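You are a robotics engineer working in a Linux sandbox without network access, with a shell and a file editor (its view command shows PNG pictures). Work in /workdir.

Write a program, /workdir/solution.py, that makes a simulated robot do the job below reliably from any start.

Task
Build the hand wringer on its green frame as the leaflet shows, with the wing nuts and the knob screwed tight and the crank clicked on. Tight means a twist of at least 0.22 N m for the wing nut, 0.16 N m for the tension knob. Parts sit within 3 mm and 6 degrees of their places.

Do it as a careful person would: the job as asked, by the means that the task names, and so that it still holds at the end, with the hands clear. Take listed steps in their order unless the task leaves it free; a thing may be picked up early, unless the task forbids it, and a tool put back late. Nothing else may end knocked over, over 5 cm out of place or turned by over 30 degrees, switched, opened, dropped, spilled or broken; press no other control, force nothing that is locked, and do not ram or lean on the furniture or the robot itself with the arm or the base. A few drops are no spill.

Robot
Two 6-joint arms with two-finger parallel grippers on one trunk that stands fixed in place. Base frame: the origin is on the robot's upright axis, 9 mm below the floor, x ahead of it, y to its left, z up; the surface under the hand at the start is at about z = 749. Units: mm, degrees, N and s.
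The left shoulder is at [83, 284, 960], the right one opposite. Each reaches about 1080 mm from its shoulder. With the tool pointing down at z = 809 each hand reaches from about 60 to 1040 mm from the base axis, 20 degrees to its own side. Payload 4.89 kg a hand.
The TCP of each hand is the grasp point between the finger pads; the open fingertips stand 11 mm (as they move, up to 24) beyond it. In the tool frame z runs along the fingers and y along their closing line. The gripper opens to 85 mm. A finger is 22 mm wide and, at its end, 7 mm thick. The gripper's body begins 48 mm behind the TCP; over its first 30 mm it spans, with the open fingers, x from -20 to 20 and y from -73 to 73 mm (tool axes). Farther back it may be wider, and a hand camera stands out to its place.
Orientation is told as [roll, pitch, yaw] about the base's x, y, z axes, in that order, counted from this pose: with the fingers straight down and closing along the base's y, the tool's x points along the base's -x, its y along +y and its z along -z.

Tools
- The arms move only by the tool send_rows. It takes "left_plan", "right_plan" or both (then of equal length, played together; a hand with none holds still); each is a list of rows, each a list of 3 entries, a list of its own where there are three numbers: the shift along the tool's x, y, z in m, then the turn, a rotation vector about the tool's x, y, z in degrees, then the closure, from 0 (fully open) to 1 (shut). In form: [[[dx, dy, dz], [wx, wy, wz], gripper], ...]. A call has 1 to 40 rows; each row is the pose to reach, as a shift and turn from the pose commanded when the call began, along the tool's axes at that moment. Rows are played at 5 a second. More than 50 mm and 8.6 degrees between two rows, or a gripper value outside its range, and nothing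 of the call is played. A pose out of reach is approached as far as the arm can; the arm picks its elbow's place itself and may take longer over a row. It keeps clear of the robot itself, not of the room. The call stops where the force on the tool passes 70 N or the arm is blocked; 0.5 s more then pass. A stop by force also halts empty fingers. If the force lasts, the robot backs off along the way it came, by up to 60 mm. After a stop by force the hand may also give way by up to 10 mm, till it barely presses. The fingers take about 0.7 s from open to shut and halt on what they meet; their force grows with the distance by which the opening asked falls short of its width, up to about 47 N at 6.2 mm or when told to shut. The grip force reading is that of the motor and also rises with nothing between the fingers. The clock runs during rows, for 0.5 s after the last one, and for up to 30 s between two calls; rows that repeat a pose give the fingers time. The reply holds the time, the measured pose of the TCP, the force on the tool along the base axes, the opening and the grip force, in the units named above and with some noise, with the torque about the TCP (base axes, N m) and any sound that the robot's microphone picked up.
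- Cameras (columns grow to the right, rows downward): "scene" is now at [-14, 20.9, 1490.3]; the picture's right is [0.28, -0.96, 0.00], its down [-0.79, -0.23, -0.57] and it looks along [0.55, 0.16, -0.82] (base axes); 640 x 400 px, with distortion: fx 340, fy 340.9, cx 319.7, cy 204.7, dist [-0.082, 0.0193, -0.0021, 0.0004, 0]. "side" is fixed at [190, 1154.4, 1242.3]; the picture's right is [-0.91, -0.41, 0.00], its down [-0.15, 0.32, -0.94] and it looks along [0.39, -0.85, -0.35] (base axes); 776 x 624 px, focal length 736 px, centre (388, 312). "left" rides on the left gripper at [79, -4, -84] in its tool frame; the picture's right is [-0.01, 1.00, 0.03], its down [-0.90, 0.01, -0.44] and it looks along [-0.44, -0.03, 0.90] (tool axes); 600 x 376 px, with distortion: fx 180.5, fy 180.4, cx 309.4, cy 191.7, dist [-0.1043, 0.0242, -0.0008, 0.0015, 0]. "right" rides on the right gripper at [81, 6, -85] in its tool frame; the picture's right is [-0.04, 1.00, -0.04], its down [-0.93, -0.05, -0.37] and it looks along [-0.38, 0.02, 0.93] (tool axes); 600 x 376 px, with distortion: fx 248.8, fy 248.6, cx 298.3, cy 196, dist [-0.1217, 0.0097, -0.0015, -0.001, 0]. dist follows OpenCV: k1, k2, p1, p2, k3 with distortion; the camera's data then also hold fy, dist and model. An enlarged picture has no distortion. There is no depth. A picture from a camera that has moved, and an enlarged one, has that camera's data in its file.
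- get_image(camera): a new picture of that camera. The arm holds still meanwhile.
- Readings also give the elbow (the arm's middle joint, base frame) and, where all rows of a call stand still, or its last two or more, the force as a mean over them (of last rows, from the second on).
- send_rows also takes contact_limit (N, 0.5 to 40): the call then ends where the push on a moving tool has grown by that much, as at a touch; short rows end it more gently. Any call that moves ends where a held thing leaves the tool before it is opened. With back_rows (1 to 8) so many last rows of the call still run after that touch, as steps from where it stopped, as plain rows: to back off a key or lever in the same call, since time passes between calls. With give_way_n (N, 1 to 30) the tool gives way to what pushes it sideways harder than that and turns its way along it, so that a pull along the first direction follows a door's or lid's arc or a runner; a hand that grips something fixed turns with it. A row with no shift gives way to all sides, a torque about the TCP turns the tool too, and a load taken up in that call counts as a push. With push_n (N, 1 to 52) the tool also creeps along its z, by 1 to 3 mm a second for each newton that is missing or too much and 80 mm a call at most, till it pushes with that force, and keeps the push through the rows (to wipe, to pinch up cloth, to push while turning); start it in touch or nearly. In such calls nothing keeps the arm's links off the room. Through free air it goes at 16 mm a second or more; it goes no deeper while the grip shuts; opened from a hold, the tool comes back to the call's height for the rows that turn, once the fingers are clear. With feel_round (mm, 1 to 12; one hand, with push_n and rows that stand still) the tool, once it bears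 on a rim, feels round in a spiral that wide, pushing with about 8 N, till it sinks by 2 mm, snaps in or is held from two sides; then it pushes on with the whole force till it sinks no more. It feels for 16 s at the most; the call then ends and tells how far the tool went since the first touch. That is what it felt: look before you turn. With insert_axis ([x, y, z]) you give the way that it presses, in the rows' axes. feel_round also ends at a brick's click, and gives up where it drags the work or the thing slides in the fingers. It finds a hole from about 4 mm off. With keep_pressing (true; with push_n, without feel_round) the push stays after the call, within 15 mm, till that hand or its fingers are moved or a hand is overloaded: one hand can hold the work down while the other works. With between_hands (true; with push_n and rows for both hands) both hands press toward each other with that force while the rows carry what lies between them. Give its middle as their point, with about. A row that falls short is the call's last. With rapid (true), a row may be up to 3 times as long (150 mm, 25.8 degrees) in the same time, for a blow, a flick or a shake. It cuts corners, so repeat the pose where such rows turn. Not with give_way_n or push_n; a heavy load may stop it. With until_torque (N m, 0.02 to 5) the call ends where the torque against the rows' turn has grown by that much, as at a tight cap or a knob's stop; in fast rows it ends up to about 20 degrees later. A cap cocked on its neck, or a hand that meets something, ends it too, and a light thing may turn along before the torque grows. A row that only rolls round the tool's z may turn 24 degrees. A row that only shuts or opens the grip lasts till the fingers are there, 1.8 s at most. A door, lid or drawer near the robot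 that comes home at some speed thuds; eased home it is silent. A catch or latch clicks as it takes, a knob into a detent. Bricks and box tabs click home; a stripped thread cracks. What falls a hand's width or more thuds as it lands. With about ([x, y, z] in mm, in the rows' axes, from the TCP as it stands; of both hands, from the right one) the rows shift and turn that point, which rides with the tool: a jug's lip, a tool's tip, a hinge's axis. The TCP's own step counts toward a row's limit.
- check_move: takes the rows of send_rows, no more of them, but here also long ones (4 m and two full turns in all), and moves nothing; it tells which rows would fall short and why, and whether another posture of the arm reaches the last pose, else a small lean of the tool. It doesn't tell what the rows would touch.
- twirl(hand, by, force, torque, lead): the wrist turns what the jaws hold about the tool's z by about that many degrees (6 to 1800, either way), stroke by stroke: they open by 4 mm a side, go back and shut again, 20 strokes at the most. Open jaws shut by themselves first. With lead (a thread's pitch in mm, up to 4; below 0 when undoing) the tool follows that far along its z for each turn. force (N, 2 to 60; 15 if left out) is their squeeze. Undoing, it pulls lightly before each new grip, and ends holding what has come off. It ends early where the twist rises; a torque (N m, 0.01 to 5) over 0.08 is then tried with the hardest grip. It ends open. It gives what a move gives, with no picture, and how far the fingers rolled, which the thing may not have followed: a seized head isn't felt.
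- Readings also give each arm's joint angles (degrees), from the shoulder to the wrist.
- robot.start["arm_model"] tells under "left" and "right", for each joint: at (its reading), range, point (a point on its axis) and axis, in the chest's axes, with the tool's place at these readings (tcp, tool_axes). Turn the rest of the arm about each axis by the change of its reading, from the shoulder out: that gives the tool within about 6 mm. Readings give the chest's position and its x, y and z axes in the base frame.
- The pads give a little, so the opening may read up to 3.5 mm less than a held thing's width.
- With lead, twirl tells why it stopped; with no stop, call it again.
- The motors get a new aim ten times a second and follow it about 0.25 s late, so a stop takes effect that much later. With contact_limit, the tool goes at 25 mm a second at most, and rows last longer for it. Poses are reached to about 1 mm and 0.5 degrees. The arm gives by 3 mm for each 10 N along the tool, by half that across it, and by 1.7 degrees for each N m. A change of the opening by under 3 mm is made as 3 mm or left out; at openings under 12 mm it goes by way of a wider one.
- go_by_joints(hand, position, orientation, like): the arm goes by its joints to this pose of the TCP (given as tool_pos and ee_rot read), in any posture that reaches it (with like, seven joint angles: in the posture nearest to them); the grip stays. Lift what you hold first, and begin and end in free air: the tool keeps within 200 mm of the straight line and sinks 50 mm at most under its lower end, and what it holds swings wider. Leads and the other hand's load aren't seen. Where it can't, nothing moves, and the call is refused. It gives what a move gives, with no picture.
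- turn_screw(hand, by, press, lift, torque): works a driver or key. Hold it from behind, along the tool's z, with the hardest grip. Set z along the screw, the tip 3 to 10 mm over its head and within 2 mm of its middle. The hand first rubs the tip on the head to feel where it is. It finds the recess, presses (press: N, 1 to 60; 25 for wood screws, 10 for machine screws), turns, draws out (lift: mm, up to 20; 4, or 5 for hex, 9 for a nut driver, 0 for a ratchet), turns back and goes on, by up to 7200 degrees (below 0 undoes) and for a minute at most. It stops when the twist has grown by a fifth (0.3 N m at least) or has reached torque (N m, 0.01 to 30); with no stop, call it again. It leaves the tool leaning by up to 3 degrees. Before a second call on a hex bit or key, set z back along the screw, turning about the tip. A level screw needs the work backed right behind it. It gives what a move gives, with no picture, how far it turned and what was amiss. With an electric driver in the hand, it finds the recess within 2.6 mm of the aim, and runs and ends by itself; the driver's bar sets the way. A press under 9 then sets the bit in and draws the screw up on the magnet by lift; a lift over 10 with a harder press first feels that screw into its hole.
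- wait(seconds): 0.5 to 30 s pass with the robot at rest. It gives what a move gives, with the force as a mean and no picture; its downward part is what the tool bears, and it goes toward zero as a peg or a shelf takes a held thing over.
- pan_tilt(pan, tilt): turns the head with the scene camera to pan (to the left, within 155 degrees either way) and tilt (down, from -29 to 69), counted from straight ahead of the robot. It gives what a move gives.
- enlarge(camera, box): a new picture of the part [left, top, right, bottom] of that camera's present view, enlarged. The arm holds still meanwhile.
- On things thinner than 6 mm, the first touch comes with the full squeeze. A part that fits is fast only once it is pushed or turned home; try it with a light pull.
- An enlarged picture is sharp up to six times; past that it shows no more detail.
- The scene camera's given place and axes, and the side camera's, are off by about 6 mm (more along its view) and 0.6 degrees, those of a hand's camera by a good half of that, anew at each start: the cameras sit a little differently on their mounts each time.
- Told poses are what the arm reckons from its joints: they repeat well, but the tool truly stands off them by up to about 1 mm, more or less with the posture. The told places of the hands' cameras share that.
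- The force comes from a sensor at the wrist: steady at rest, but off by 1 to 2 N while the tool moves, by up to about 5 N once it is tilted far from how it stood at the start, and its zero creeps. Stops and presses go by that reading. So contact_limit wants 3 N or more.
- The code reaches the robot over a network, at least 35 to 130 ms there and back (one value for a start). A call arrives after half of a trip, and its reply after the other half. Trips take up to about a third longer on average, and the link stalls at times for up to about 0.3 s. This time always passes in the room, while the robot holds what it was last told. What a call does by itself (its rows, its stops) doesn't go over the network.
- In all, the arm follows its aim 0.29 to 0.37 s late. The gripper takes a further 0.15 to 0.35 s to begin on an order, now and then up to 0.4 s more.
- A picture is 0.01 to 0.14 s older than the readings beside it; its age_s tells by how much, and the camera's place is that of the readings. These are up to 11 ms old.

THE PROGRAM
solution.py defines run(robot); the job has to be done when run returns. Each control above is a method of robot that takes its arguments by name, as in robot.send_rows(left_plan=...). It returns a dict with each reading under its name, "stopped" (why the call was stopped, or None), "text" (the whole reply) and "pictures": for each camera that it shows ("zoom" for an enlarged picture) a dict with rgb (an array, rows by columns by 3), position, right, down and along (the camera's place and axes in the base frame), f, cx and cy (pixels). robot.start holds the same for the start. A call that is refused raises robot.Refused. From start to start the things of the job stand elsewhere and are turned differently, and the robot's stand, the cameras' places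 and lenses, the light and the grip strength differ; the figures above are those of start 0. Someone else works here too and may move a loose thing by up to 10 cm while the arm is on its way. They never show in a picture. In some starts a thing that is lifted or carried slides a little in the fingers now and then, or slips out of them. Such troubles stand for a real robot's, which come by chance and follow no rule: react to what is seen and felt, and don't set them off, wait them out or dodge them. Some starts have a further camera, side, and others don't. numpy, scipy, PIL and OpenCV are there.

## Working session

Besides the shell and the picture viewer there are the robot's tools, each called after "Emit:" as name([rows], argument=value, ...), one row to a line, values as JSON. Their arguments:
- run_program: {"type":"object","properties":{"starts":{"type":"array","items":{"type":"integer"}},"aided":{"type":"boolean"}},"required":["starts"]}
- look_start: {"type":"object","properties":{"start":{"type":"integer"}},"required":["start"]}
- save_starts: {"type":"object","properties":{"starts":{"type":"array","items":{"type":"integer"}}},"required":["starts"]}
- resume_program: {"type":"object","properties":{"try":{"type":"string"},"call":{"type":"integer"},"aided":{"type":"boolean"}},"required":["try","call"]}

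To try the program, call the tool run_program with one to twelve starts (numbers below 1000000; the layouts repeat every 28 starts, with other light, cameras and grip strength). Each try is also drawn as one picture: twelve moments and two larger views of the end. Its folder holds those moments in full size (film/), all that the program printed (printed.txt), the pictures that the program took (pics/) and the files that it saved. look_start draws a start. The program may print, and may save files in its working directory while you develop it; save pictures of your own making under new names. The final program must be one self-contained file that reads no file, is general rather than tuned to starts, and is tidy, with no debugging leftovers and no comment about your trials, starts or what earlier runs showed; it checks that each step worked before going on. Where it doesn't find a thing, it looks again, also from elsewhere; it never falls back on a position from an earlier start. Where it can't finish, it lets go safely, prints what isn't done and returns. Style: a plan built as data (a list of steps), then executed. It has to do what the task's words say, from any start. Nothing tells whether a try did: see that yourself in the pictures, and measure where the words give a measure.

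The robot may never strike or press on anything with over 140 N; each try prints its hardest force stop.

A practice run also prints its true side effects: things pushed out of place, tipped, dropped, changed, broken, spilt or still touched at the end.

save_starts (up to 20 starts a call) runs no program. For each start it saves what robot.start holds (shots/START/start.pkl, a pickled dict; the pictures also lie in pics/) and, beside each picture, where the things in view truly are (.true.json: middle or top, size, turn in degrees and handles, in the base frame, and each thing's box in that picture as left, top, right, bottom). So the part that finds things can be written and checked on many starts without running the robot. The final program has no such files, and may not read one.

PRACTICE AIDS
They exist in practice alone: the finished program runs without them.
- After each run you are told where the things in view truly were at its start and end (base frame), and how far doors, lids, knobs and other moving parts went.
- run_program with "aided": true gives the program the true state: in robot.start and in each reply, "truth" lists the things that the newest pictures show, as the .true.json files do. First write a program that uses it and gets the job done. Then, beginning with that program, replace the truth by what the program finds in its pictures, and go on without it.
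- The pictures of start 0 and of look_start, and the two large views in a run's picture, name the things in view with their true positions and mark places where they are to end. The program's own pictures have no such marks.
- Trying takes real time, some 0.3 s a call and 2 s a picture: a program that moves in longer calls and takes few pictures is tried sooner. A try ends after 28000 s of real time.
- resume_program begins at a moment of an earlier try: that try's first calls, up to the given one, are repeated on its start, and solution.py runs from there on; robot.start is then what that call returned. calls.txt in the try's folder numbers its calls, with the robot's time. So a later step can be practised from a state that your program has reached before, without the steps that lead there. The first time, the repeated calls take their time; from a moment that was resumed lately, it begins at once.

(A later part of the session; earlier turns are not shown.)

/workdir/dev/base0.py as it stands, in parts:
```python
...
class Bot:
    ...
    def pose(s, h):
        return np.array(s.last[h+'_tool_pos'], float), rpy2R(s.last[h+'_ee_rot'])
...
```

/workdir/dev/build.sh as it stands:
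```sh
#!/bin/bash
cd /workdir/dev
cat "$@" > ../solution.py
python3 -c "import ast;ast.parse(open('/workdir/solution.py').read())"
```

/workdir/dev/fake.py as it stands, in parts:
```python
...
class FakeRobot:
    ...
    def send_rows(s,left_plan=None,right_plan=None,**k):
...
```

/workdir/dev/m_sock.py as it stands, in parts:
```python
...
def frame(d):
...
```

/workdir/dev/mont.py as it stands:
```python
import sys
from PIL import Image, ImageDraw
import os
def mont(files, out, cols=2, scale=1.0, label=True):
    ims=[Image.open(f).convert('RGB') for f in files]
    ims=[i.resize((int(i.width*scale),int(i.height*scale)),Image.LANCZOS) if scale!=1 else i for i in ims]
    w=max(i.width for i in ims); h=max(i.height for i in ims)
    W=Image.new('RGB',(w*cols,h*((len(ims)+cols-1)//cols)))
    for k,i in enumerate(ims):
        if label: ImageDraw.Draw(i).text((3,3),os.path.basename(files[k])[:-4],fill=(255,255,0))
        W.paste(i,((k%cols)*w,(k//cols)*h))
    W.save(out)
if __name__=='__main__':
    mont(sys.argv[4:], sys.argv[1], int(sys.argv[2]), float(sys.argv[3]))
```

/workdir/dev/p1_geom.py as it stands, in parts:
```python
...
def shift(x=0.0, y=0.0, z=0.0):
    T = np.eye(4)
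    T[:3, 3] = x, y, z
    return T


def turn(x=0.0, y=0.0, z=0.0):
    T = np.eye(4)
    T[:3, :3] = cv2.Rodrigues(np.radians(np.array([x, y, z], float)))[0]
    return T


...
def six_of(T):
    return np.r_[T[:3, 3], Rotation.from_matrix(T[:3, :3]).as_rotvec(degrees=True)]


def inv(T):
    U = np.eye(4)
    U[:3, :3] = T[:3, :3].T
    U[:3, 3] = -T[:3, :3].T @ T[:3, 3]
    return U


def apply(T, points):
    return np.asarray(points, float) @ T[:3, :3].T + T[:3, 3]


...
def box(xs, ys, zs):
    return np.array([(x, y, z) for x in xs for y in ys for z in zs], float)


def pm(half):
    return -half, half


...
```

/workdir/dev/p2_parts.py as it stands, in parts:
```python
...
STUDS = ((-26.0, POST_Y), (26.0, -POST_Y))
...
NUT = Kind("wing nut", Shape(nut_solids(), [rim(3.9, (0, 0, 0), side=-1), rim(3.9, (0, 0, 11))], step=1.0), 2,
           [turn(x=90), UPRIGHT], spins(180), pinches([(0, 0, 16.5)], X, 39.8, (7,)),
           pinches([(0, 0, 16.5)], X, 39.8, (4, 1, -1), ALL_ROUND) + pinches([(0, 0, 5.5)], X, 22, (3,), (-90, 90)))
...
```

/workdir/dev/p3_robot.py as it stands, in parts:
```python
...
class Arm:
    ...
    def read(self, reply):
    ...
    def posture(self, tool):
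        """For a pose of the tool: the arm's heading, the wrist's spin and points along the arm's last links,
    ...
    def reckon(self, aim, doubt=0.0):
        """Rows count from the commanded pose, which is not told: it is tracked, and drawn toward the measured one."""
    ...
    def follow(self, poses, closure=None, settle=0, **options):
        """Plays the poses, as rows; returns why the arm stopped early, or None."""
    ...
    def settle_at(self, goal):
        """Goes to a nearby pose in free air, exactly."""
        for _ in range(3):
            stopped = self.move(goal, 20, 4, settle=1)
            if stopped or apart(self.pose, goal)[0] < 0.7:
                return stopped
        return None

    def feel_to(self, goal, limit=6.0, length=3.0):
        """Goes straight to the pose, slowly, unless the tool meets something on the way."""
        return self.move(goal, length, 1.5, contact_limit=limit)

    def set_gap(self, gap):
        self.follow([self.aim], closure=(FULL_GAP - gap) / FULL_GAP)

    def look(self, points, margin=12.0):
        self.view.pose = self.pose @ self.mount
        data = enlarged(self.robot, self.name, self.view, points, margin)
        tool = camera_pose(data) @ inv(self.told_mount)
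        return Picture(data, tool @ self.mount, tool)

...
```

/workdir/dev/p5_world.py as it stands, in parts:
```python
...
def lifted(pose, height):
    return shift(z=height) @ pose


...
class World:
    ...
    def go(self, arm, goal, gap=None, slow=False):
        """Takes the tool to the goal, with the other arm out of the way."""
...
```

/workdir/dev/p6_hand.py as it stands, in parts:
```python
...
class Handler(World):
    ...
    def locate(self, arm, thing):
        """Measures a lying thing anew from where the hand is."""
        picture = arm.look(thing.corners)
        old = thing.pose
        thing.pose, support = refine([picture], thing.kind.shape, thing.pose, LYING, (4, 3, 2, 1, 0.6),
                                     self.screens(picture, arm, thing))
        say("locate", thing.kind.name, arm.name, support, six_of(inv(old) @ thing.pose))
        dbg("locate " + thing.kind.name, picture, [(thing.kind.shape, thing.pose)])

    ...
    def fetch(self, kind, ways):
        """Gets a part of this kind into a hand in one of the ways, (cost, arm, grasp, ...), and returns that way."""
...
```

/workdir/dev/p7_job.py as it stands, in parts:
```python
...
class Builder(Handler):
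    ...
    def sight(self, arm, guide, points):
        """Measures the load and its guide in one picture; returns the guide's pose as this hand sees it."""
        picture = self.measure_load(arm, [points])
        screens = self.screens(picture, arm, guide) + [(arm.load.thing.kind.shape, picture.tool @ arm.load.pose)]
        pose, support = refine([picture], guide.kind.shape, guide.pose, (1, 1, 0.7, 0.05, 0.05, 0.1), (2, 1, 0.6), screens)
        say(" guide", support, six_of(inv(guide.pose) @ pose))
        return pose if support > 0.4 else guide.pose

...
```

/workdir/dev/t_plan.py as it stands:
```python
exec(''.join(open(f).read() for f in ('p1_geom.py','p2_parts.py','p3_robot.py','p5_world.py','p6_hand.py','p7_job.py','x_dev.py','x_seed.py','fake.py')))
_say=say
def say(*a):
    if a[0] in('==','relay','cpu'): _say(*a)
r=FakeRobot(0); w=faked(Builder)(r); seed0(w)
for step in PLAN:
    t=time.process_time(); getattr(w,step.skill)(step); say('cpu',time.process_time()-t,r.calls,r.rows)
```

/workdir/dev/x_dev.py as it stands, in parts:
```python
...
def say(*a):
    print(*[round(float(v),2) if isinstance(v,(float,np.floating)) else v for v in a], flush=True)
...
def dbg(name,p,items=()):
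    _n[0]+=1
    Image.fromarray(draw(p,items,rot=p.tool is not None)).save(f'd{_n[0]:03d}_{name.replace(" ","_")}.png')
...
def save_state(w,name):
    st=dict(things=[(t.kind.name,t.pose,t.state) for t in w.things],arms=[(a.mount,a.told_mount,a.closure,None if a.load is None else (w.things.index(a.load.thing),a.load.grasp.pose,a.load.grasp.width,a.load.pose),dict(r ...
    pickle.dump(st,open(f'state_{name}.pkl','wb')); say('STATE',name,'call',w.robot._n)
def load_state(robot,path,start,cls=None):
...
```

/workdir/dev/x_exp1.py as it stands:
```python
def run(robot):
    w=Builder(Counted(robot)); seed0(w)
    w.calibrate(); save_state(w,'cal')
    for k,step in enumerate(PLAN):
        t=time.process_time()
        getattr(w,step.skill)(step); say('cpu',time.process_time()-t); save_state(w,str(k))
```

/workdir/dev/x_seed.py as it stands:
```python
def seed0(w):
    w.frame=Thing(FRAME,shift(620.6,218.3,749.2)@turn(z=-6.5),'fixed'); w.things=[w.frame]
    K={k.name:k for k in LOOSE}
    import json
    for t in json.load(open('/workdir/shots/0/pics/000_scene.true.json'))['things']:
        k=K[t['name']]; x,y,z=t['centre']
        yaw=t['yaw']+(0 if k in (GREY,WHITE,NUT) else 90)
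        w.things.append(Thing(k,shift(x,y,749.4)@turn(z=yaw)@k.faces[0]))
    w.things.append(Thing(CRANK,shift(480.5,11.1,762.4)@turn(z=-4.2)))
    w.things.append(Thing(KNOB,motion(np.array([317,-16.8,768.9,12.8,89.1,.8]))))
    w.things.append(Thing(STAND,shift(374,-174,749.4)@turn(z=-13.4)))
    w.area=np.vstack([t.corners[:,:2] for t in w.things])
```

```bash
cd /workdir/dev; echo 'p1_geom.py p2_parts.py p3_robot.py p5_world.py p6_hand.py p7_job.py' > PARTS; ./build.sh $(cat PARTS) x_dev.py x_seed.py x_exp1.py
```

```text
(no output)
```

Emit:
run_program(starts=[0], aided=true)

```text
start 0: the program crashed; ended at 67 s after 26 calls; force stops 0; side effects: none; picture: runs/013_start0/film.png
truly, at the start (base frame, mm): drip pan middle [509.0, 210.0, 760.0], turned -100.0 degrees; pale bearing block middle [497.0, 344.0, 761.0], turned -136.0 degrees; dark bearing block middle [507.0, 478.0, 766.0], turned 172.0 degrees; coil spring middle [351.0, 46.0, 763.0], turned -152.0 degrees; feed board middle [596.0, -159.0, 755.0], turned -10.0 degrees; pale bearing block middle [546.0, 84.0, 761.0], turned 33.0 degrees; dark bearing block middle [657.0, -34.0, 766.0], turned 129.0 degrees; coil spring middle [432.0, 54.0, 763.0], turned -59.0 degrees; feed board middle [526.0, -272.0, 755.0], turned 21.0 degrees; grey roller middle [727.0, 588.0, 780.0], turned 103.0 degrees; white roller middle [699.0, 664.0, 780.0], turned 103.0 degrees; pressure bar middle [812.0, 331.0, 755.0], turned 156.0 degrees; top bridge middle [398.0, 227.0, 759.0], turned -95.0 degrees; gear guard middle [552.0, 415.0, 803.0], turned -83.0 degrees; wing nut middle [448.0, -109.0, 758.0], turned -13.0 degrees; wing nut middle [327.0, -303.0, 758.0], turned 42.0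 degrees
truly, at the end (base frame, mm): drip pan middle [505.0, 211.0, 760.0], turned -98.0 degrees; pale bearing block middle [497.0, 344.0, 761.0], turned -136.0 degrees; dark bearing block middle [507.0, 478.0, 766.0], turned 172.0 degrees; coil spring middle [351.0, 46.0, 763.0], turned -152.0 degrees; feed board middle [596.0, -159.0, 755.0], turned -10.0 degrees; pale bearing block middle [546.0, 84.0, 761.0], turned 33.0 degrees; dark bearing block middle [657.0, -34.0, 766.0], turned 129.0 degrees; coil spring middle [432.0, 54.0, 763.0], turned -59.0 degrees; feed board middle [526.0, -272.0, 755.0], turned 21.0 degrees; grey roller middle [727.0, 588.0, 780.0], turned 103.0 degrees; white roller middle [699.0, 664.0, 780.0], turned 103.0 degrees; pressure bar middle [812.0, 331.0, 755.0], turned 156.0 degrees; top bridge middle [398.0, 227.0, 759.0], turned -95.0 degrees; gear guard middle [552.0, 415.0, 803.0], turned -83.0 degrees; wing nut middle [448.0, -109.0, 758.0], turned -13.0 degrees; wing nut middle [327.0, -303.0, 758.0], turned 42.0 degrees
frame view left 0.84 [619.8  219.53 752.79   0.07   0.24  -6.6 ]
frame view left 0.86 [620.82 216.55 752.84  -0.29   0.09  -6.56]
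frame view left 0.86 [619.34 216.65 752.19  -0.12  -0.01  -6.66]
frame view left 0.85 [620.41 220.05 753.22   0.2    0.13  -6.6 ]
frame view right 0.88 [621.13 215.72 749.76  -0.17  -0.13  -6.94]
frame view right 0.93 [618.45 216.15 750.62  -0.29   0.07  -6.83]
frame view right 0.88 [617.21 218.88 750.33  -0.16   0.36  -6.84]
calibrated [ 3.21 -0.16 -1.46  0.28 -0.05 -1.89  3.14  0.1   0.16  0.1  -2.29 -1.35  2.29 -0.33  0.31 -0.1 ] [0.05 0.04 0.18 0.1  0.42 0.25 0.2  0.03 0.07 0.08 0.51 0.38 0.23 0.05 0.08 0.08] 0.87 [620.38 218.34 748.88   0.     0.    -6.56]
STATE cal call 18
locate drip pan left 0.58 [-0.8  -0.46 -0.22  0.   -0.   -0.43]
 grip None 52.1 52 [-0.16  0.15  0.1   0.1  -0.1  -0.03] [-1.6  0.3  3.9]
 lifted 52.1 [-0.4 -0.7 -0.9] [ 0.12 -0.06  0.01]
== drip pan left 0.0 release at 0.0
Traceback (most recent call last):
  File "solution.py", line 1160, in run
    getattr(w,step.skill)(step); say('cpu',time.process_time()-t); save_state(w,str(k))
    ~~~~~~~~~~~~~~~~~~~~~^^^^^^
  File "solution.py", line 1060, in lower
    self.go(arm, lifted(self.frame.pose @ step.seat, step.entry + 12) @ inv(load.pose))
    ~~~~~~~^^^^^^^^^^^^^^^^^^^^^^^^^^^^^^^^^^^^^^^^^^^^^^^^^^^^^^^^^^^^^^^^^^^^^^^^^^^^
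  File "solution.py", line 806, in go
    raise Trouble("the %s arm did not get there: %s" % (arm.name, stopped))
<run_path>.Trouble: the left arm did not get there: stopped in row 8 (left hand): the held thing left the tool; the commanded pose is now the measured one
```

```bash
cd /workdir; tail -4 runs/013_start0/calls.txt; python3 dev/mont.py /tmp/m.png 2 1 $(ls runs/013_start0/film/* | tail -4)
```

```text
23 61.2 s send_rows
24 63.4 s send_rows
25 64.9 s send_rows
26 67.1 s send_rows
```

View /tmp/m.png

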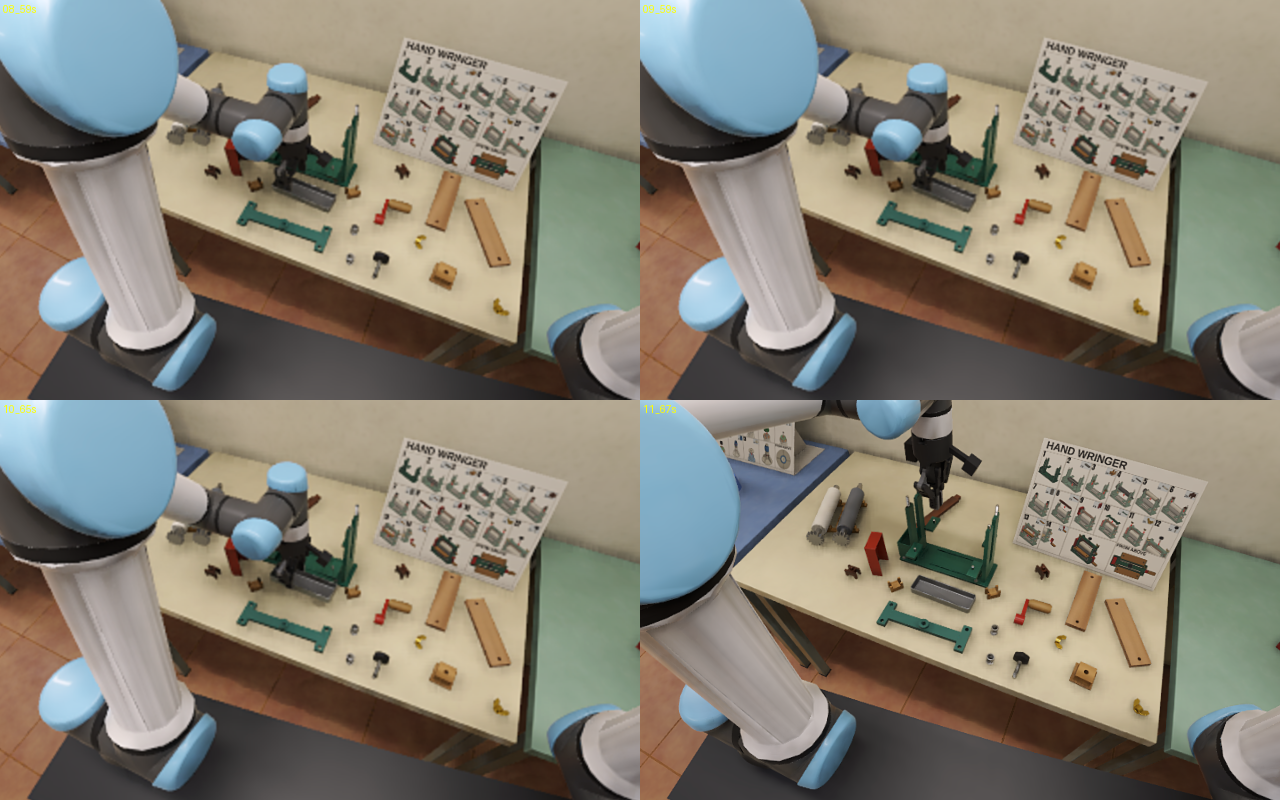

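```bash
cd /workdir/dev; sed -i 's/(4, 3, 2, 1, 0.6),$/(10, 7, 4, 3, 2, 1, 0.6),/' p6_hand.py; cat >> x_seed.py <<'EOF'
def do(w,k,step):
    for attempt in range(3):
        try:
            getattr(w,step.skill)(step); break
        except Trouble as e:
            say('TROUBLE',e)
            for a in w.arms:
                if a.load and 'left the tool' in str(e):
                    say(a.reply['text'].split('head pan')[-1], six_of(a.pose)); a.load.thing.state='loose'; a.load=None
                elif a.load: raise
    save_state(w,str(k))
EOF
cat > x_exp1.py <<'EOF'
def run(robot):
    w=load_state(robot,'/workdir/runs/013_start0/state_cal.pkl',0)
    for k,step in enumerate(PLAN): do(w,k,step)
EOF
./build.sh $(cat PARTS) x_dev.py x_seed.py x_exp1.py
```

```text
(no output)
```

Emit:
resume_program(try="013_start0", call=18)

```text
start 0: the program ran to its end; ended at 425 s after 201 calls; force stops 0; side effects: none; picture: runs/014_start0/film.png
truly, at the start (base frame, mm): drip pan middle [509.0, 210.0, 760.0], turned -100.0 degrees; pale bearing block middle [497.0, 344.0, 761.0], turned -136.0 degrees; dark bearing block middle [507.0, 478.0, 766.0], turned 172.0 degrees; coil spring middle [351.0, 46.0, 763.0], turned -152.0 degrees; feed board middle [596.0, -159.0, 755.0], turned -10.0 degrees; pale bearing block middle [546.0, 84.0, 761.0], turned 33.0 degrees; dark bearing block middle [657.0, -34.0, 766.0], turned 129.0 degrees; coil spring middle [432.0, 54.0, 763.0], turned -59.0 degrees; feed board middle [526.0, -272.0, 755.0], turned 21.0 degrees; grey roller middle [727.0, 588.0, 780.0], turned 103.0 degrees; white roller middle [699.0, 664.0, 780.0], turned 103.0 degrees; pressure bar middle [812.0, 331.0, 755.0],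 turned 156.0 degrees; top bridge middle [398.0, 227.0, 759.0], turned -95.0 degrees; gear guard middle [552.0, 415.0, 803.0], turned -83.0 degrees; wing nut middle [448.0, -109.0, 758.0], turned -13.0 degrees; wing nut middle [327.0, -303.0, 758.0], turned 42.0 degrees
truly, at the end (base frame, mm): drip pan middle [621.0, 218.0, 768.0], turned -96.0 degrees; pale bearing block middle [470.0, 432.0, 761.0], turned -137.0 degrees; dark bearing block middle [633.0, 322.0, 884.0], turned 84.0 degrees; coil spring middle [633.0, 322.0, 904.0], turned -159.0 degrees; feed board middle [596.0, -159.0, 755.0], turned -10.0 degrees; pale bearing block middle [546.0, 84.0, 761.0], turned 33.0 degrees; dark bearing block middle [609.0, 114.0, 880.0], turned 84.0 degrees; coil spring middle [608.0, 114.0, 900.0], turned -43.0 degrees; feed board middle [526.0, -272.0, 755.0], turned 21.0 degrees; grey roller middle [621.0, 214.0, 819.0], turned -6.0 degrees; white roller middle [622.0, 224.0, 865.0], turned -6.0 degrees; pressure bar middle [621.0, 218.0, 922.0], turned 84.0 degrees; top bridge middle [620.0, 219.0, 957.0], turned -96.0 degrees; gear guard middle [636.0, 351.0, 853.0], turned -96.0 degrees; wing nut middle [448.0, -109.0, 758.0], turned -13.0 degrees; wing nut middle [327.0, -303.0, 758.0], turned 42.0 degrees
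-0.04  0.04]
 guide 0.89 [ 0.38  0.45  0.07 -0.02  0.   -0.01]
 down 36 None [ 1.71 -0.05 38.54 -0.14 -0.35 -0.06] [ 4.  -1.8  6. ] [ 0.04 -0.21  0.01]
 down 3.0 None [ 1.75  0.04  3.83 -0.04 -0.25 -0.06] [ 4.7 -0.6  1.9] [ 0.07 -0.25  0.01]
 down -1.5 None [ 1.81  0.35 -0.27 -0.04 -0.25 -0.06] [ 5.1 -1.8  2.3] [ 0.15 -0.19  0.02]
 let go 31.2 None []
 seated 0.48 [-2.43  0.31 -1.64  1.26  2.43 -0.28]
STATE 8 call 170
locate pressure bar left 0.98 [ 0.31  0.54 -0.36  0.01  0.    0.33]
 grip None 30.0 30 [ 1.12 -0.05  0.55  0.1   0.09  0.03] [-1.  -0.3  0.5]
 lifted 30.0 [-0.5 -0.3 -0.5] [ 0.05 -0.05 -0.01]
== pressure bar left 0.0 release at 0.0
 in hand 0.94 [ 1.36 -0.14  2.08  0.01 -0.64  0.01]
 guide 0.95 [ 0.22  0.35 -0.1   0.    0.02 -0.08]
 down 8 None [-0.59  0.21  7.81  0.07 -0.01 -0.04] [-0.1 -0.9  0.1] [ 0.12 -0.04  0.04]
 down 3.0 None [-0.43  0.24  2.71  0.07  0.09 -0.14] [-0.5 -0.4  0.2] [ 0.05 -0.06  0.01]
 down -1.5 None [-0.32  0.15 -1.69  0.07  0.09 -0.14] [-0.2 -0.4  0.1] [ 0.06 -0.03  0.03]
 let go 42.9 None []
 seated 0.71 [ 0.79  0.69 -4.26 -2.5  -0.13  0.31]
STATE 9 call 185
locate gear guard left 0.92 [-0.5   0.37 -1.22 -0.03  0.03 -0.35]
 grip None 63.8 64 [ 0.16 -0.02 -0.39 -0.17  0.06  0.25] [ 0.  -0.3  0.6]
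 lifted 63.8 [-0.2 -0.6 -0.6] [ 0.09 -0.02 -0.01]
== gear guard left 0.0 release at 0.0
 in hand 0.92 [-0.22  0.19 -0.57 -0.01  0.09  0.48]
 guide 0.86 [-0.08  0.46  0.12 -0.    0.01 -0.01]
 down 96 None [-0.05 -0.17 95.57 -0.02  0.04  0.13] [-0.8 -0.5 -0.3] [ 0.07 -0.11  0.01]
 down 3.0 None [ 0.51  0.18  5.87 -0.02 -0.06  0.13] [-2.5  0.5  9.3] [-0.08 -0.01  0.  ]
 down -1.5 stopped in row 3 (le [ 0.47  0.58  5.67 -0.02 -0.06  0.13] [-0.1  0.2  2. ] [-0.01 -0.09  0.03]
 let go 77.1 None []
 seated 1.0 [-0.14 -0.05  0.12 -0.41 -0.02  0.24]
STATE 10 call 201
locate top bridge left 0.96 [0.09 0.14 0.15 0.   0.   0.2 ]
 grip None 28.1 28 [ 0.15 -0.32 -0.18 -0.1   0.1  -0.  ] [-0.2 -0.6  0.8]
 lifted 28.1 [-1.  -1.  -1.6] [ 0.13 -0.12 -0.01]
== top bridge left 0.0 release at 0.0
 in hand 0.93 [ 0.   -0.47  0.63  0.01 -0.    0.05]
 guide 0.94 [-0.37  0.44 -0.22  0.    0.01 -0.02]
 down 19 None [ 0.27  0.46 18.86  0.09  0.1   0.03] [-0.2 -0.3 -1.8] [ 0.05 -0.02  0.01]
 down 3.0 None [ 0.13 -0.07  2.76  0.09  0.1   0.03] [-0.5 -0.7 -1.4] [ 0.09 -0.06  0.02]
 down -1.5 None [-0.03 -0.09  0.46  0.09  0.    0.03] [-1.2 -0.4  4.6] [0.22 0.2  0.09]
 let go 40.7 None []
 seated 0.93 [-0.2   0.37  0.16 -0.02  0.21 -0.02]
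STATE 11 call 219
```

```bash
cd /workdir; head -118 runs/014_start0/printed.txt | cut -c1-150
```

```text
locate drip pan left 0.57 [-0.74 -0.29 -0.3  -0.02 -0.   -0.49]
 grip None 52.1 52 [-0.12 -0.05  0.12 -0.   -0.12  0.01] [-1.3 -0.2  1.8]
 lifted 52.1 [-0.3 -0.5 -1. ] [ 0.09 -0.04  0.  ]
== drip pan left 0.0 release at 0.0
TROUBLE the left arm did not get there: stopped in row 8 (left hand): the held thing left the tool; the commanded pose is now the measured one
, tilt: [16.2, 55.4]
heard: thud
stopped in row 8 (left hand): the held thing left the tool; the commanded pose is now the measured one [ 559.8   235.4  1024.8   116.89 -136.61   -0.1
locate drip pan left 0.47 [-5.12  3.41  0.28  0.01  0.    3.29]
 grip None 52.1 52 [ 0.02 -0.34  0.3  -0.2  -0.11 -0.1 ] [-0.1 -0.4  0.7]
 lifted 52.1 [ 0.2 -0.1 -1.2] [ 0.05  0.03 -0.01]
== drip pan left 0.0 release at 0.0
 in hand 0.71 [-0.58 -0.47  0.43 -1.65 -0.36 -0.58]
 guide 0.84 [ 0.08  0.03 -0.24  0.    0.   -0.03]
 down 66 None [-0.26  0.02 66.44 -0.05  0.25 -0.12] [ 0.  -0.9 -0.4] [ 0.15 -0.01  0.02]
 down 3.0 None [-0.84 -0.15  3.04 -0.05  0.25 -0.12] [-0.5 -0.5 -0.4] [ 0.11 -0.07  0.03]
 down -1.5 None [-0.07  0.18  0.93  0.25  0.14 -0.02] [-1.6 -0.7  5.4] [0.27 0.06 0.04]
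 let go 65.4 None []
 seated 0.88 [-2.49  0.16  2.02 -0.83  6.43 -0.02]
STATE 0 call 43
locate pale bearing block left 0.99 [ 0.31  0.47  0.01  0.01 -0.   -0.27]
 grip None 0.0 23.4 [ 0.4  -0.07 -0.3   0.1   0.1   0.03] [-0.3 -1.2  0.4]
TROUBLE the fingers did not close on the pale bearing block
locate pale bearing block left 0.01 [  3.79  11.99   0.01  -0.    -0.   -26.38]
 grip None 0.0 23.4 [0.03 0.4  0.24 0.07 0.1  0.15] [-0.5 -0.8  0.5]
TROUBLE the fingers did not close on the pale bearing block
locate pale bearing block left 0.0 [0. 0. 0. 0. 0. 0.]
 grip None 0.0 23.4 [-0.54  0.53 -0.11  0.11 -0.2   0.05] [-0.7 -0.9  1. ]
TROUBLE the fingers did not close on the pale bearing block
STATE 1 call 64
locate pale bearing block left 0.0 [-7.18  7.48 -0.   -0.   -0.   -3.72]
 grip None 0.0 23.4 [-0.03 -0.04  0.48 -0.29 -0.2  -0.07] [ 0.  -0.8  0.5]
TROUBLE the fingers did not close on the pale bearing block
TROUBLE no clear way for the right arm
TROUBLE no clear way for the right arm
STATE 2 call 72
locate grey roller left 0.87 [0.48 0.95 0.04 0.   0.   0.31]
 grip None 46.0 46 [-0.22  0.07 -0.09  0.1   0.1   0.21] [-0.4 -0.3  0.7]
 lifted 46.0 [ 0.  -0.6 -5.7] [ 0.12 -0.11 -0.01]
== grey roller left 0.5 release at 0.0
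 in hand 0.84 [-0.05  0.01  0.3   0.01  0.21  0.01]
 guide 0.97 [ 0.51  0.3  -0.25  0.01  0.01 -0.04]
 down 116 None [  0.36   0.2  116.24   0.11  -0.     0.19] [-0.3 -0.9 -4.7] [ 0.02 -0.03  0.02]
 down 3.0 None [ 0.27  0.47  3.34  0.11 -0.1   0.19] [-0.6 -0.6 -5. ] [-0.02 -0.06  0.01]
 down -1.5 None [ 0.38  0.18 -1.46  0.11 -0.    0.19] [-0.8 -0.9 -4.4] [ 0.   -0.03 -0.02]
 let go 58.9 None []
 seated 0.78 [ 0.56 -1.41 -2.89  1.79  4.36  0.17]
STATE 3 call 88
locate white roller left 0.88 [ 0.38  0.85 -0.04  0.    0.    0.38]
 grip None 45.6 46 [ 0.29 -0.24 -0.17 -0.1  -0.    0.08] [ 0.1 -0.5  0.4]
 lifted 45.6 [-0.4 -0.4 -5.2] [ 0.1  -0.16  0.  ]
== white roller left 0.5 release at 0.0
 in hand 0.88 [ 0.03 -0.29  1.22  0.   -0.98  0.12]
 guide 0.94 [ 0.35  0.32  0.01  0.    0.01 -0.02]
 down 70 None [-0.   -0.14 69.66  0.02 -0.11 -0.07] [-0.4 -0.1 -4.3] [-0.1  -0.03  0.02]
 down 3.0 None [ 0.03 -0.34  2.76  0.02 -0.11 -0.07] [-0.4 -0.4 -4.5] [-0.05 -0.06  0.02]
 down -1.5 None [ 0.54 -0.19 -1.44  0.02 -0.21 -0.07] [-0.1 -0.6 -4.5] [-0.01 -0.02  0.01]
 let go 58.9 None []
 seated 0.79 [ 1.06 -0.75 -7.38 -0.69  1.57 -0.28]
STATE 4 call 105
locate dark bearing block left 0.91 [ 0.12  0.97 -0.01  0.    0.    0.37]
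 grip None 23.2 23.4 [ 0.12 -0.26 -0.45 -0.1   0.1   0.07] [-0.5 -0.3  0.9]
 lifted 23.2 [ 0.  -0.8  0.1] [0.11 0.01 0.  ]
== dark bearing block left 0.0 release at 14
 in hand 0.79 [-0.3  -0.1   0.18  0.05  0.01  0.26]
 guide 0.86 [-0.12  0.14  0.06 -0.03  0.01 -0.04]
 down 59 None [-0.12 -0.32 58.61 -0.02  0.01 -0.19] [-0.7 -0.4  0.4] [ 0.06 -0.09  0.01]
 down 17 None [-0.03 -0.09 17.31 -0.02  0.01 -0.19] [-0.5 -0.5  0.7] [ 0.07 -0.08  0.03]
 down 14 None [ 0.09 -0.28 14.11 -0.02  0.01 -0.19] [-0.2 -0.2  0.1] [ 0.04 -0.03  0.02]
 let go 36.1 None []
 seated 0.9 [  1.     0.44 -10.31   1.18  -1.6   -0.26]
STATE 5 call 121
locate dark bearing block right 0.89 [-0.63  0.17  0.12  0.01 -0.    0.23]
 grip None 23.2 23.4 [ 0.18  0.11 -0.41 -0.19  0.1   0.23] [-0.5  0.   0.4]
 lifted 23.2 [-1.   0.2 -0.4] [-0.02 -0.13  0.  ]
== dark bearing block right 0.0 release at 10
 in hand 0.84 [ 0.18  0.21 -0.09 -0.02  0.07  0.16]
 guide 0.96 [-0.15 -0.08  0.22 -0.01  0.01  0.02]
 down 59 None [-0.4  -0.05 59.59  0.14  0.36 -0.18] [-0.8  0.3 -0.6] [-0.03 -0.11  0.01]
 down 13 None [-0.23  0.28 13.19  0.14  0.36 -0.18] [-1.2  0.3 -0.5] [-0.03 -0.17  0.  ]
 down 10 None [-0.14  0.09  9.79  0.14  0.26 -0.18] [-1.6  0.4 -0.1] [-0.05 -0.22  0.01]
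 let go 36.1 None []
 seated 0.64 [ 1.17 -0.82 -6.7  -2.87  4.68 -0.57]
STATE 6 call 139
locate coil spring left 0.8 [-0.01  0.73 -0.    0.    0.   37.92]
 grip None 19.4 18.4 [-0.12  0.07 -0.12  0.1   0.1  -0.08] [ 0.  -0.1  1. ]
 lifted 19.4 [-0.2 -0.2  0.2] [ 0.03 -0.02 -0.01]
== coil spring left 0.0 release at 0.0
 in hand 0.66 [-2.6   0.09  2.66 -0.62 -1.23 -0.03]
 guide 0.82 [ 0.39  0.33 -0.11 -0.04  0.   -0.04]
 down 36 None [ 1.93  0.13 38.81  0.16 -0.33  0.16] [ 4.5 -0.5  5.9] [ 0.07 -0.13  0.  ]
 down 3.0 None [ 1.89  0.49  4.21  0.06 -0.33  0.17] [ 5.7 -1.1  2.6] [ 0.07 -0.15  0.  ]
 down -1.5 None [ 1.97  0.7  -0.59  0.06 -0.33  0.17] [ 4.2 -0.5  2.2] [ 0.03 -0.14  0.  ]
 let go 31.9 None []
 seated 0.55 [-1.55 -2.07 -1.34 -4.21 -1.8   0.7 ]
STATE 7 call 155
locate coil spring left 0.77 [-0.59  0.1   0.19 -0.   -0.    8.21]
 grip None 18.2 18.4 [ 0.11 -0.65 -0.03 -0.1   0.   -0.19] [-0.3 -0.5  1.2]
 lifted 18.2 [-0.2 -0.4  0. ] [ 0.07 -0.03  0.  ]
== coil spring left 0.0 release at 0.0
 in hand 0.74 [-2.72  0.04  2.9   0.06 -0.04  0.04]
 guide 0.89 [ 0.38  0.45  0.07 -0.02  0.   -0.01]
 down 36 None [ 1.71 -0.05 38.54 -0.14 -0.35 -0.06] [ 4.  -1.8  6. ] [ 0.04 -0.21  0.01]
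 down 3.0 None [ 1.75  0.04  3.83 -0.04 -0.25 -0.06] [ 4.7 -0.6  1.9] [ 0.07 -0.25  0.01]
 down -1.5 None [ 1.81  0.35 -0.27 -0.04 -0.25 -0.06] [ 5.1 -1.8  2.3] [ 0.15 -0.19  0.02]
 let go 31.2 None []
 seated 0.48 [-2.43  0.31 -1.64  1.26  2.43 -0.28]
STATE 8 call 170
locate pressure bar left 0.98 [ 0.31  0.54 -0.36  0.01  0.    0.33]
 grip None 30.0 30 [ 1.12 -0.05  0.55  0.1   0.09  0.03] [-1.  -0.3  0.5]
 lifted 30.0 [-0.5 -0.3 -0.5] [ 0.05 -0.05 -0.01]
== pressure bar left 0.0 release at 0.0
 in hand 0.94 [ 1.36 -0.14  2.08  0.01 -0.64  0.01]
 guide 0.95 [ 0.22  0.35 -0.1   0.    0.02 -0.08]
 down 8 None [-0.59  0.21  7.81  0.07 -0.01 -0.04] [-0.1 -0.9  0.1] [ 0.12 -0.04  0.04]
 down 3.0 None [-0.43  0.24  2.71  0.07  0.09 -0.14] [-0.5 -0.4  0.2] [ 0.05 -0.06  0.01]
 down -1.5 None [-0.32  0.15 -1.69  0.07  0.09 -0.14] [-0.2 -0.4  0.1] [ 0.06 -0.03  0.03]
 let go 42.9 None []
```

```bash
cd /workdir/runs/014_start0; ls d0*; python3 ../../dev/mont.py /tmp/m.png 3 0.8 d*held_drip* d*seated_drip* d*held_grey* d*seated_white* $(ls d*held_dark* | head -1) $(ls d*held_coil* | head -1) $(ls d*locate_coil* | head -1) d*held_gear* d*seated_top*
```

```text
d001_locate_drip_pan.png
d002_locate_drip_pan.png
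d003_held_drip_pan.png
d004_seated_drip_pan.png
d005_locate_pale_bearing_block.png
d006_locate_pale_bearing_block.png
d007_locate_pale_bearing_block.png
d008_locate_pale_bearing_block.png
d009_locate_grey_roller.png
d010_held_grey_roller.png
d011_seated_grey_roller.png
d012_locate_white_roller.png
d013_held_white_roller.png
d014_seated_white_roller.png
d015_locate_dark_bearing_block.png
d016_held_dark_bearing_block.png
d017_seated_dark_bearing_block.png
d018_locate_dark_bearing_block.png
d019_held_dark_bearing_block.png
d020_seated_dark_bearing_block.png
d021_locate_coil_spring.png
d022_held_coil_spring.png
d023_seated_coil_spring.png
d024_locate_coil_spring.png
d025_held_coil_spring.png
d026_seated_coil_spring.png
d027_locate_pressure_bar.png
d028_held_pressure_bar.png
d029_seated_pressure_bar.png
d030_locate_gear_guard.png
d031_held_gear_guard.png
d032_seated_gear_guard.png
d033_locate_top_bridge.png
d034_held_top_bridge.png
d035_seated_top_bridge.png
```

View /tmp/m.png

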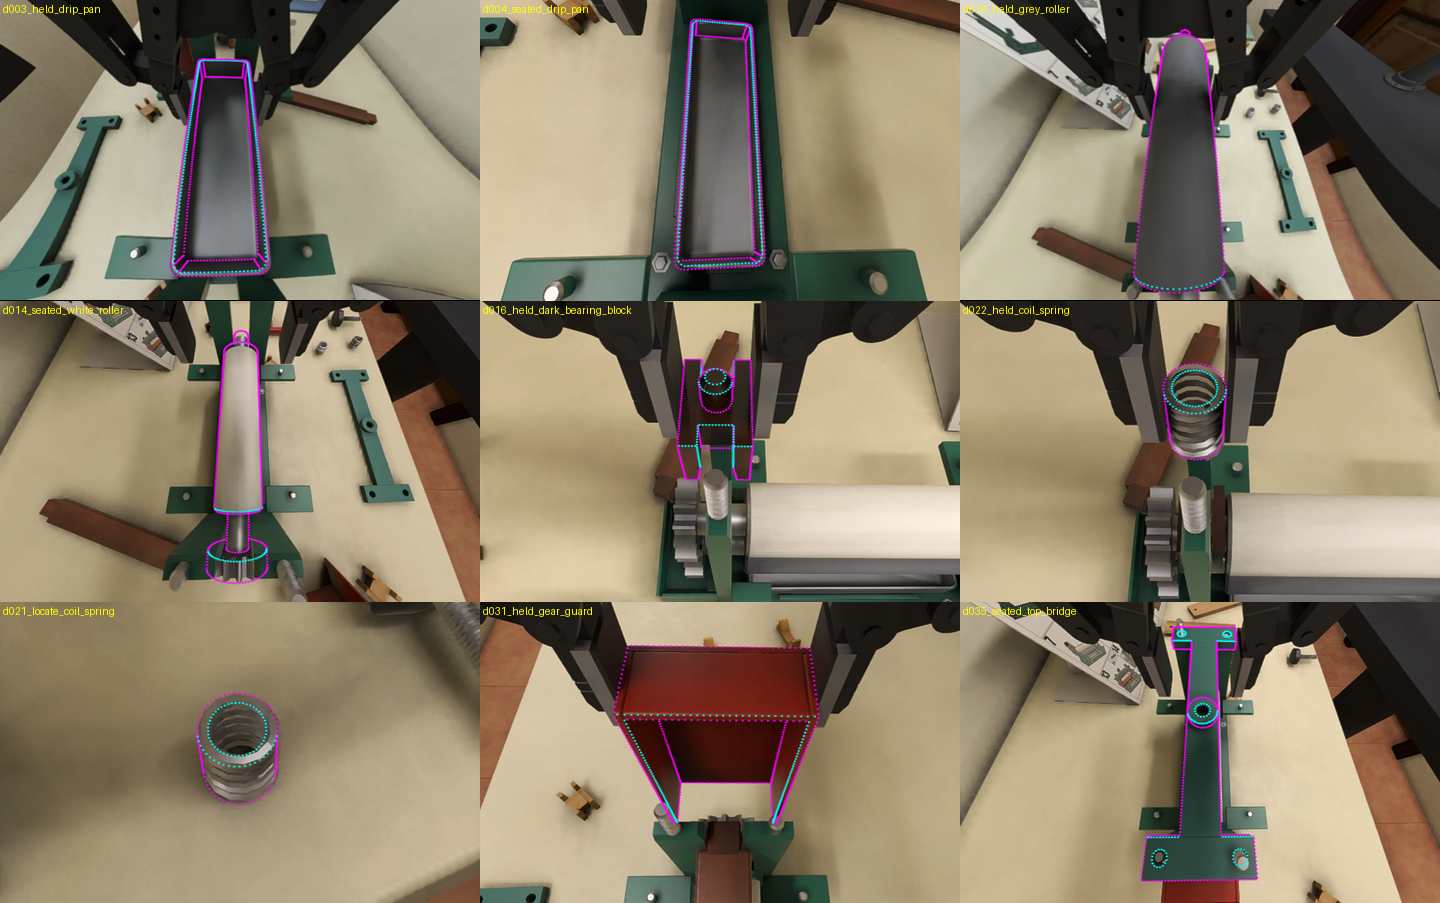

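```bash
cd /workdir/dev
cat > x_exp2.py <<'EOF'
def roll(w,arm,angle,dz=0,step=20,**o):
    n=math.ceil(abs(angle)/step)
    rows=[[[0,0,dz*k/n/1000],[0,0,angle*k/n],arm.closure] for k in range(1,n+1)]
    before=arm.pose
    r=arm.read(w.robot.send_rows(**{arm.name+'_plan':rows},**o))
    if r['stopped'] or 'push_n' in o: arm.reckon(arm.pose,30)
    else: arm.reckon(arm.aim@shift(z=dz)@turn(z=angle))
    return r
def run(robot):
    w=load_state(robot,'/workdir/runs/014_start0/state_11.pkl',0)
    stud=w.frame.pose@shift(*STUDS[0],0)
    ways=[]
    arm=w.arms[0]
    for g in NUT.holds[:1]:
        yaw=[y for y in range(0,360,15) if (p:=arm.posture(lifted(stud,226)@turn(z=y)@g.pose)) and 75<p[1]<=90][0]
        ways.append((0,arm,g,yaw))
    _,arm,g,yaw=w.fetch(NUT,ways); L=arm.load
    seat=stud@turn(z=yaw)
    w.go(arm,lifted(seat,240)@inv(L.pose))
    fr=w.sight(arm,w.frame,apply(stud,box(pm(40),pm(20),(200,226))))
    seat=fr@inv(w.frame.pose)@seat
    def st(n,r=None): say(n,six_of(inv(seat)@arm.pose@L.pose),'F',arm.force,'T',arm.torque,'gap',arm.gap,arm.reply[arm.name+'_joint angles'][-1],(arm.reply['stopped'] or '')[:70],arm.reply.get('heard',''))
    arm.settle_at(lifted(seat,229)@inv(L.pose)); st('above'); save_state(w,'above')
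    arm.feel_to(lifted(seat,212)@inv(L.pose),5,1); st('touch')
    arm.follow([arm.aim]*3,push_n=5); st('push')
    for k in range(6):
        roll(w,arm,30,step=10,push_n=5,until_torque=0.15); st('turn')
    for k in range(3):
        arm.set_gap(50); st('open')
        if k==0: dbg('nut',arm.look(apply(stud,box(pm(25),pm(25),(200,250)))))
        roll(w,arm,-180); arm.set_gap(0); st('shut')
        roll(w,arm,180,push_n=3,until_torque=0.15); st('turn')
    save_state(w,'nut3')
EOF
./build.sh $(cat PARTS) x_dev.py x_seed.py x_exp2.py
```

```text
(no output)
```

Emit:
resume_program(try="014_start0", call=219)

```text
start 0: the program crashed; ended at 381 s after 2 calls; force stops 3, the hardest at 132 N; side effects: none; picture: runs/015_start0/film.png
truly, at the start (base frame, mm): drip pan middle [509.0, 210.0, 760.0], turned -100.0 degrees; pale bearing block middle [497.0, 344.0, 761.0], turned -136.0 degrees; dark bearing block middle [507.0, 478.0, 766.0], turned 172.0 degrees; coil spring middle [351.0, 46.0, 763.0], turned -152.0 degrees; feed board middle [596.0, -159.0, 755.0], turned -10.0 degrees; pale bearing block middle [546.0, 84.0, 761.0], turned 33.0 degrees; dark bearing block middle [657.0, -34.0, 766.0], turned 129.0 degrees; coil spring middle [432.0, 54.0, 763.0], turned -59.0 degrees; feed board middle [526.0, -272.0, 755.0], turned 21.0 degrees; grey roller middle [727.0, 588.0, 780.0], turned 103.0 degrees; white roller middle [699.0, 664.0, 780.0], turned 103.0 degrees; pressure bar middle [812.0, 331.0, 755.0], turned 156.0 degrees; top bridge middle [398.0, 227.0, 759.0], turned -95.0 degrees; gear guard middle [552.0, 415.0, 803.0], turned -83.0 degrees; wing nut middle [448.0, -109.0, 758.0], turned -13.0 degrees; wing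 nut middle [327.0, -303.0, 758.0], turned 42.0 degrees
truly, at the end (base frame, mm): drip pan middle [681.0, 221.0, 765.0], turned -97.0 degrees; pale bearing block middle [497.0, 344.0, 761.0], turned -136.0 degrees; dark bearing block middle [507.0, 478.0, 766.0], turned 172.0 degrees; coil spring middle [351.0, 46.0, 763.0], turned -152.0 degrees; feed board middle [596.0, -159.0, 755.0], turned -10.0 degrees; pale bearing block middle [546.0, 84.0, 761.0], turned 33.0 degrees; dark bearing block middle [609.0, 114.0, 815.0], turned 83.0 degrees; coil spring middle [432.0, 54.0, 763.0], turned -59.0 degrees; feed board middle [526.0, -272.0, 755.0], turned 21.0 degrees; grey roller middle [727.0, 588.0, 780.0], turned 103.0 degrees; white roller middle [699.0, 664.0, 780.0], turned 103.0 degrees; pressure bar middle [812.0, 331.0, 755.0], turned 156.0 degrees; top bridge middle [398.0, 227.0, 759.0], turned -95.0 degrees; gear guard middle [552.0, 415.0, 803.0], turned -83.0 degrees; wing nut middle [448.0, -109.0, 758.0], turned -13.0 degrees; wing nut middle [327.0, -303.0, 758.0], turned 42.0 degrees
relay wing nut left 39.8 5.0 [412.53 108.97 748.88   0.     0.     0.  ]
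Traceback (most recent call last):
  File "solution.py", line 1182, in run
    _,arm,g,yaw=w.fetch(NUT,ways); L=arm.load
                ~~~~~~~^^^^^^^^^^
  File "solution.py", line 1014, in fetch
    self.pick(arm, thing, grasp)
    ~~~~~~~~~^^^^^^^^^^^^^^^^^^^
  File "solution.py", line 954, in pick
    self.go(arm, backed(thing.pose @ grasp.pose, self.stand_off(thing.kind)), grasp.opening)
    ~~~~~~~^^^^^^^^^^^^^^^^^^^^^^^^^^^^^^^^^^^^^^^^^^^^^^^^^^^^^^^^^^^^^^^^^^^^^^^^^^^^^^^^^
  File "solution.py", line 806, in go
    raise Trouble("the %s arm did not get there: %s" % (arm.name, stopped))
<run_path>.Trouble: the left arm did not get there: None
```

```bash
cd /workdir/runs; head -3 014_start0/calls.txt; tail -2 014_start0/calls.txt; wc -l 014_start0/calls.txt 015_start0/calls.txt; paste <(sed -n '15,50p' 014_start0/calls.txt) <(sed -n '15,50p' 015_start0/calls.txt) <(sed -n '15,50p' 013_start0/calls.txt)
```

```text
1 4.4 s send_rows
2 9.9 s send_rows
3 11.2 s send_rows
218 425.1 s send_rows
219 425.2 s enlarge
 219 014_start0/calls.txt
 221 015_start0/calls.txt
 440 total
15 40.6 s enlarge	15 40.6 s enlarge	15 40.6 s enlarge
16 43.8 s send_rows	16 43.8 s send_rows	16 43.8 s send_rows
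17 43.8 s enlarge	17 43.8 s enlarge	17 43.8 s enlarge
18 45.1 s send_rows	18 45.1 s send_rows	18 45.1 s send_rows
19 46.2 s wait	19 46.2 s wait	19 52.2 s send_rows
20 53.0 s send_rows	20 53.0 s send_rows	20 57.2 s send_rows
21 57.9 s send_rows	21 57.9 s send_rows	21 57.2 s enlarge
22 57.9 s enlarge	22 57.9 s enlarge	22 58.7 s send_rows
23 59.5 s send_rows	23 59.5 s send_rows	23 61.2 s send_rows
24 62.0 s send_rows	24 62.0 s send_rows	24 63.4 s send_rows
25 63.9 s send_rows	25 63.9 s send_rows	25 64.9 s send_rows
26 65.4 s send_rows	26 65.4 s send_rows	26 67.1 s send_rows
27 67.6 s send_rows	27 69.2 s send_rows	
28 70.0 s send_rows	28 71.5 s send_rows	
29 70.0 s enlarge	29 71.6 s enlarge	
30 71.5 s send_rows	30 72.9 s send_rows	
31 74.0 s send_rows	31 73.9 s send_rows	
32 76.2 s send_rows	32 76.2 s send_rows	
33 77.5 s send_rows	33 77.5 s send_rows	
34 81.3 s send_rows	34 81.3 s send_rows	
35 81.3 s get_image	35 81.3 s get_image	
36 82.6 s send_rows	36 82.6 s send_rows	
37 83.7 s send_rows	37 83.7 s send_rows	
38 85.8 s send_rows	38 85.8 s send_rows	
39 89.1 s send_rows	39 89.1 s send_rows	
40 90.4 s send_rows	40 90.7 s send_rows	
41 92.1 s send_rows	41 92.4 s send_rows	
42 94.4 s send_rows	42 94.8 s send_rows	
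43 94.5 s enlarge	43 94.8 s enlarge	
44 100.5 s send_rows	44 99.8 s send_rows	
45 100.5 s enlarge	45 99.8 s enlarge	
46 101.8 s send_rows	46 101.2 s send_rows	
47 104.3 s send_rows	47 102.2 s send_rows	
48 105.8 s send_rows	48 103.5 s send_rows	
49 107.3 s send_rows	49 104.9 s send_rows	
50 108.8 s send_rows	50 106.3 s send_rows	
```

```bash
cd /workdir/dev
sed -i "s#w=load_state(robot,'/workdir/runs/014_start0/state_11.pkl',0)#w=load_state(robot,'/workdir/runs/013_start0/state_cal.pkl',0); do(w,11,PLAN[11])#" x_exp2.py; ./build.sh $(cat PARTS) x_dev.py x_seed.py x_exp2.py
```

```text
(no output)
```

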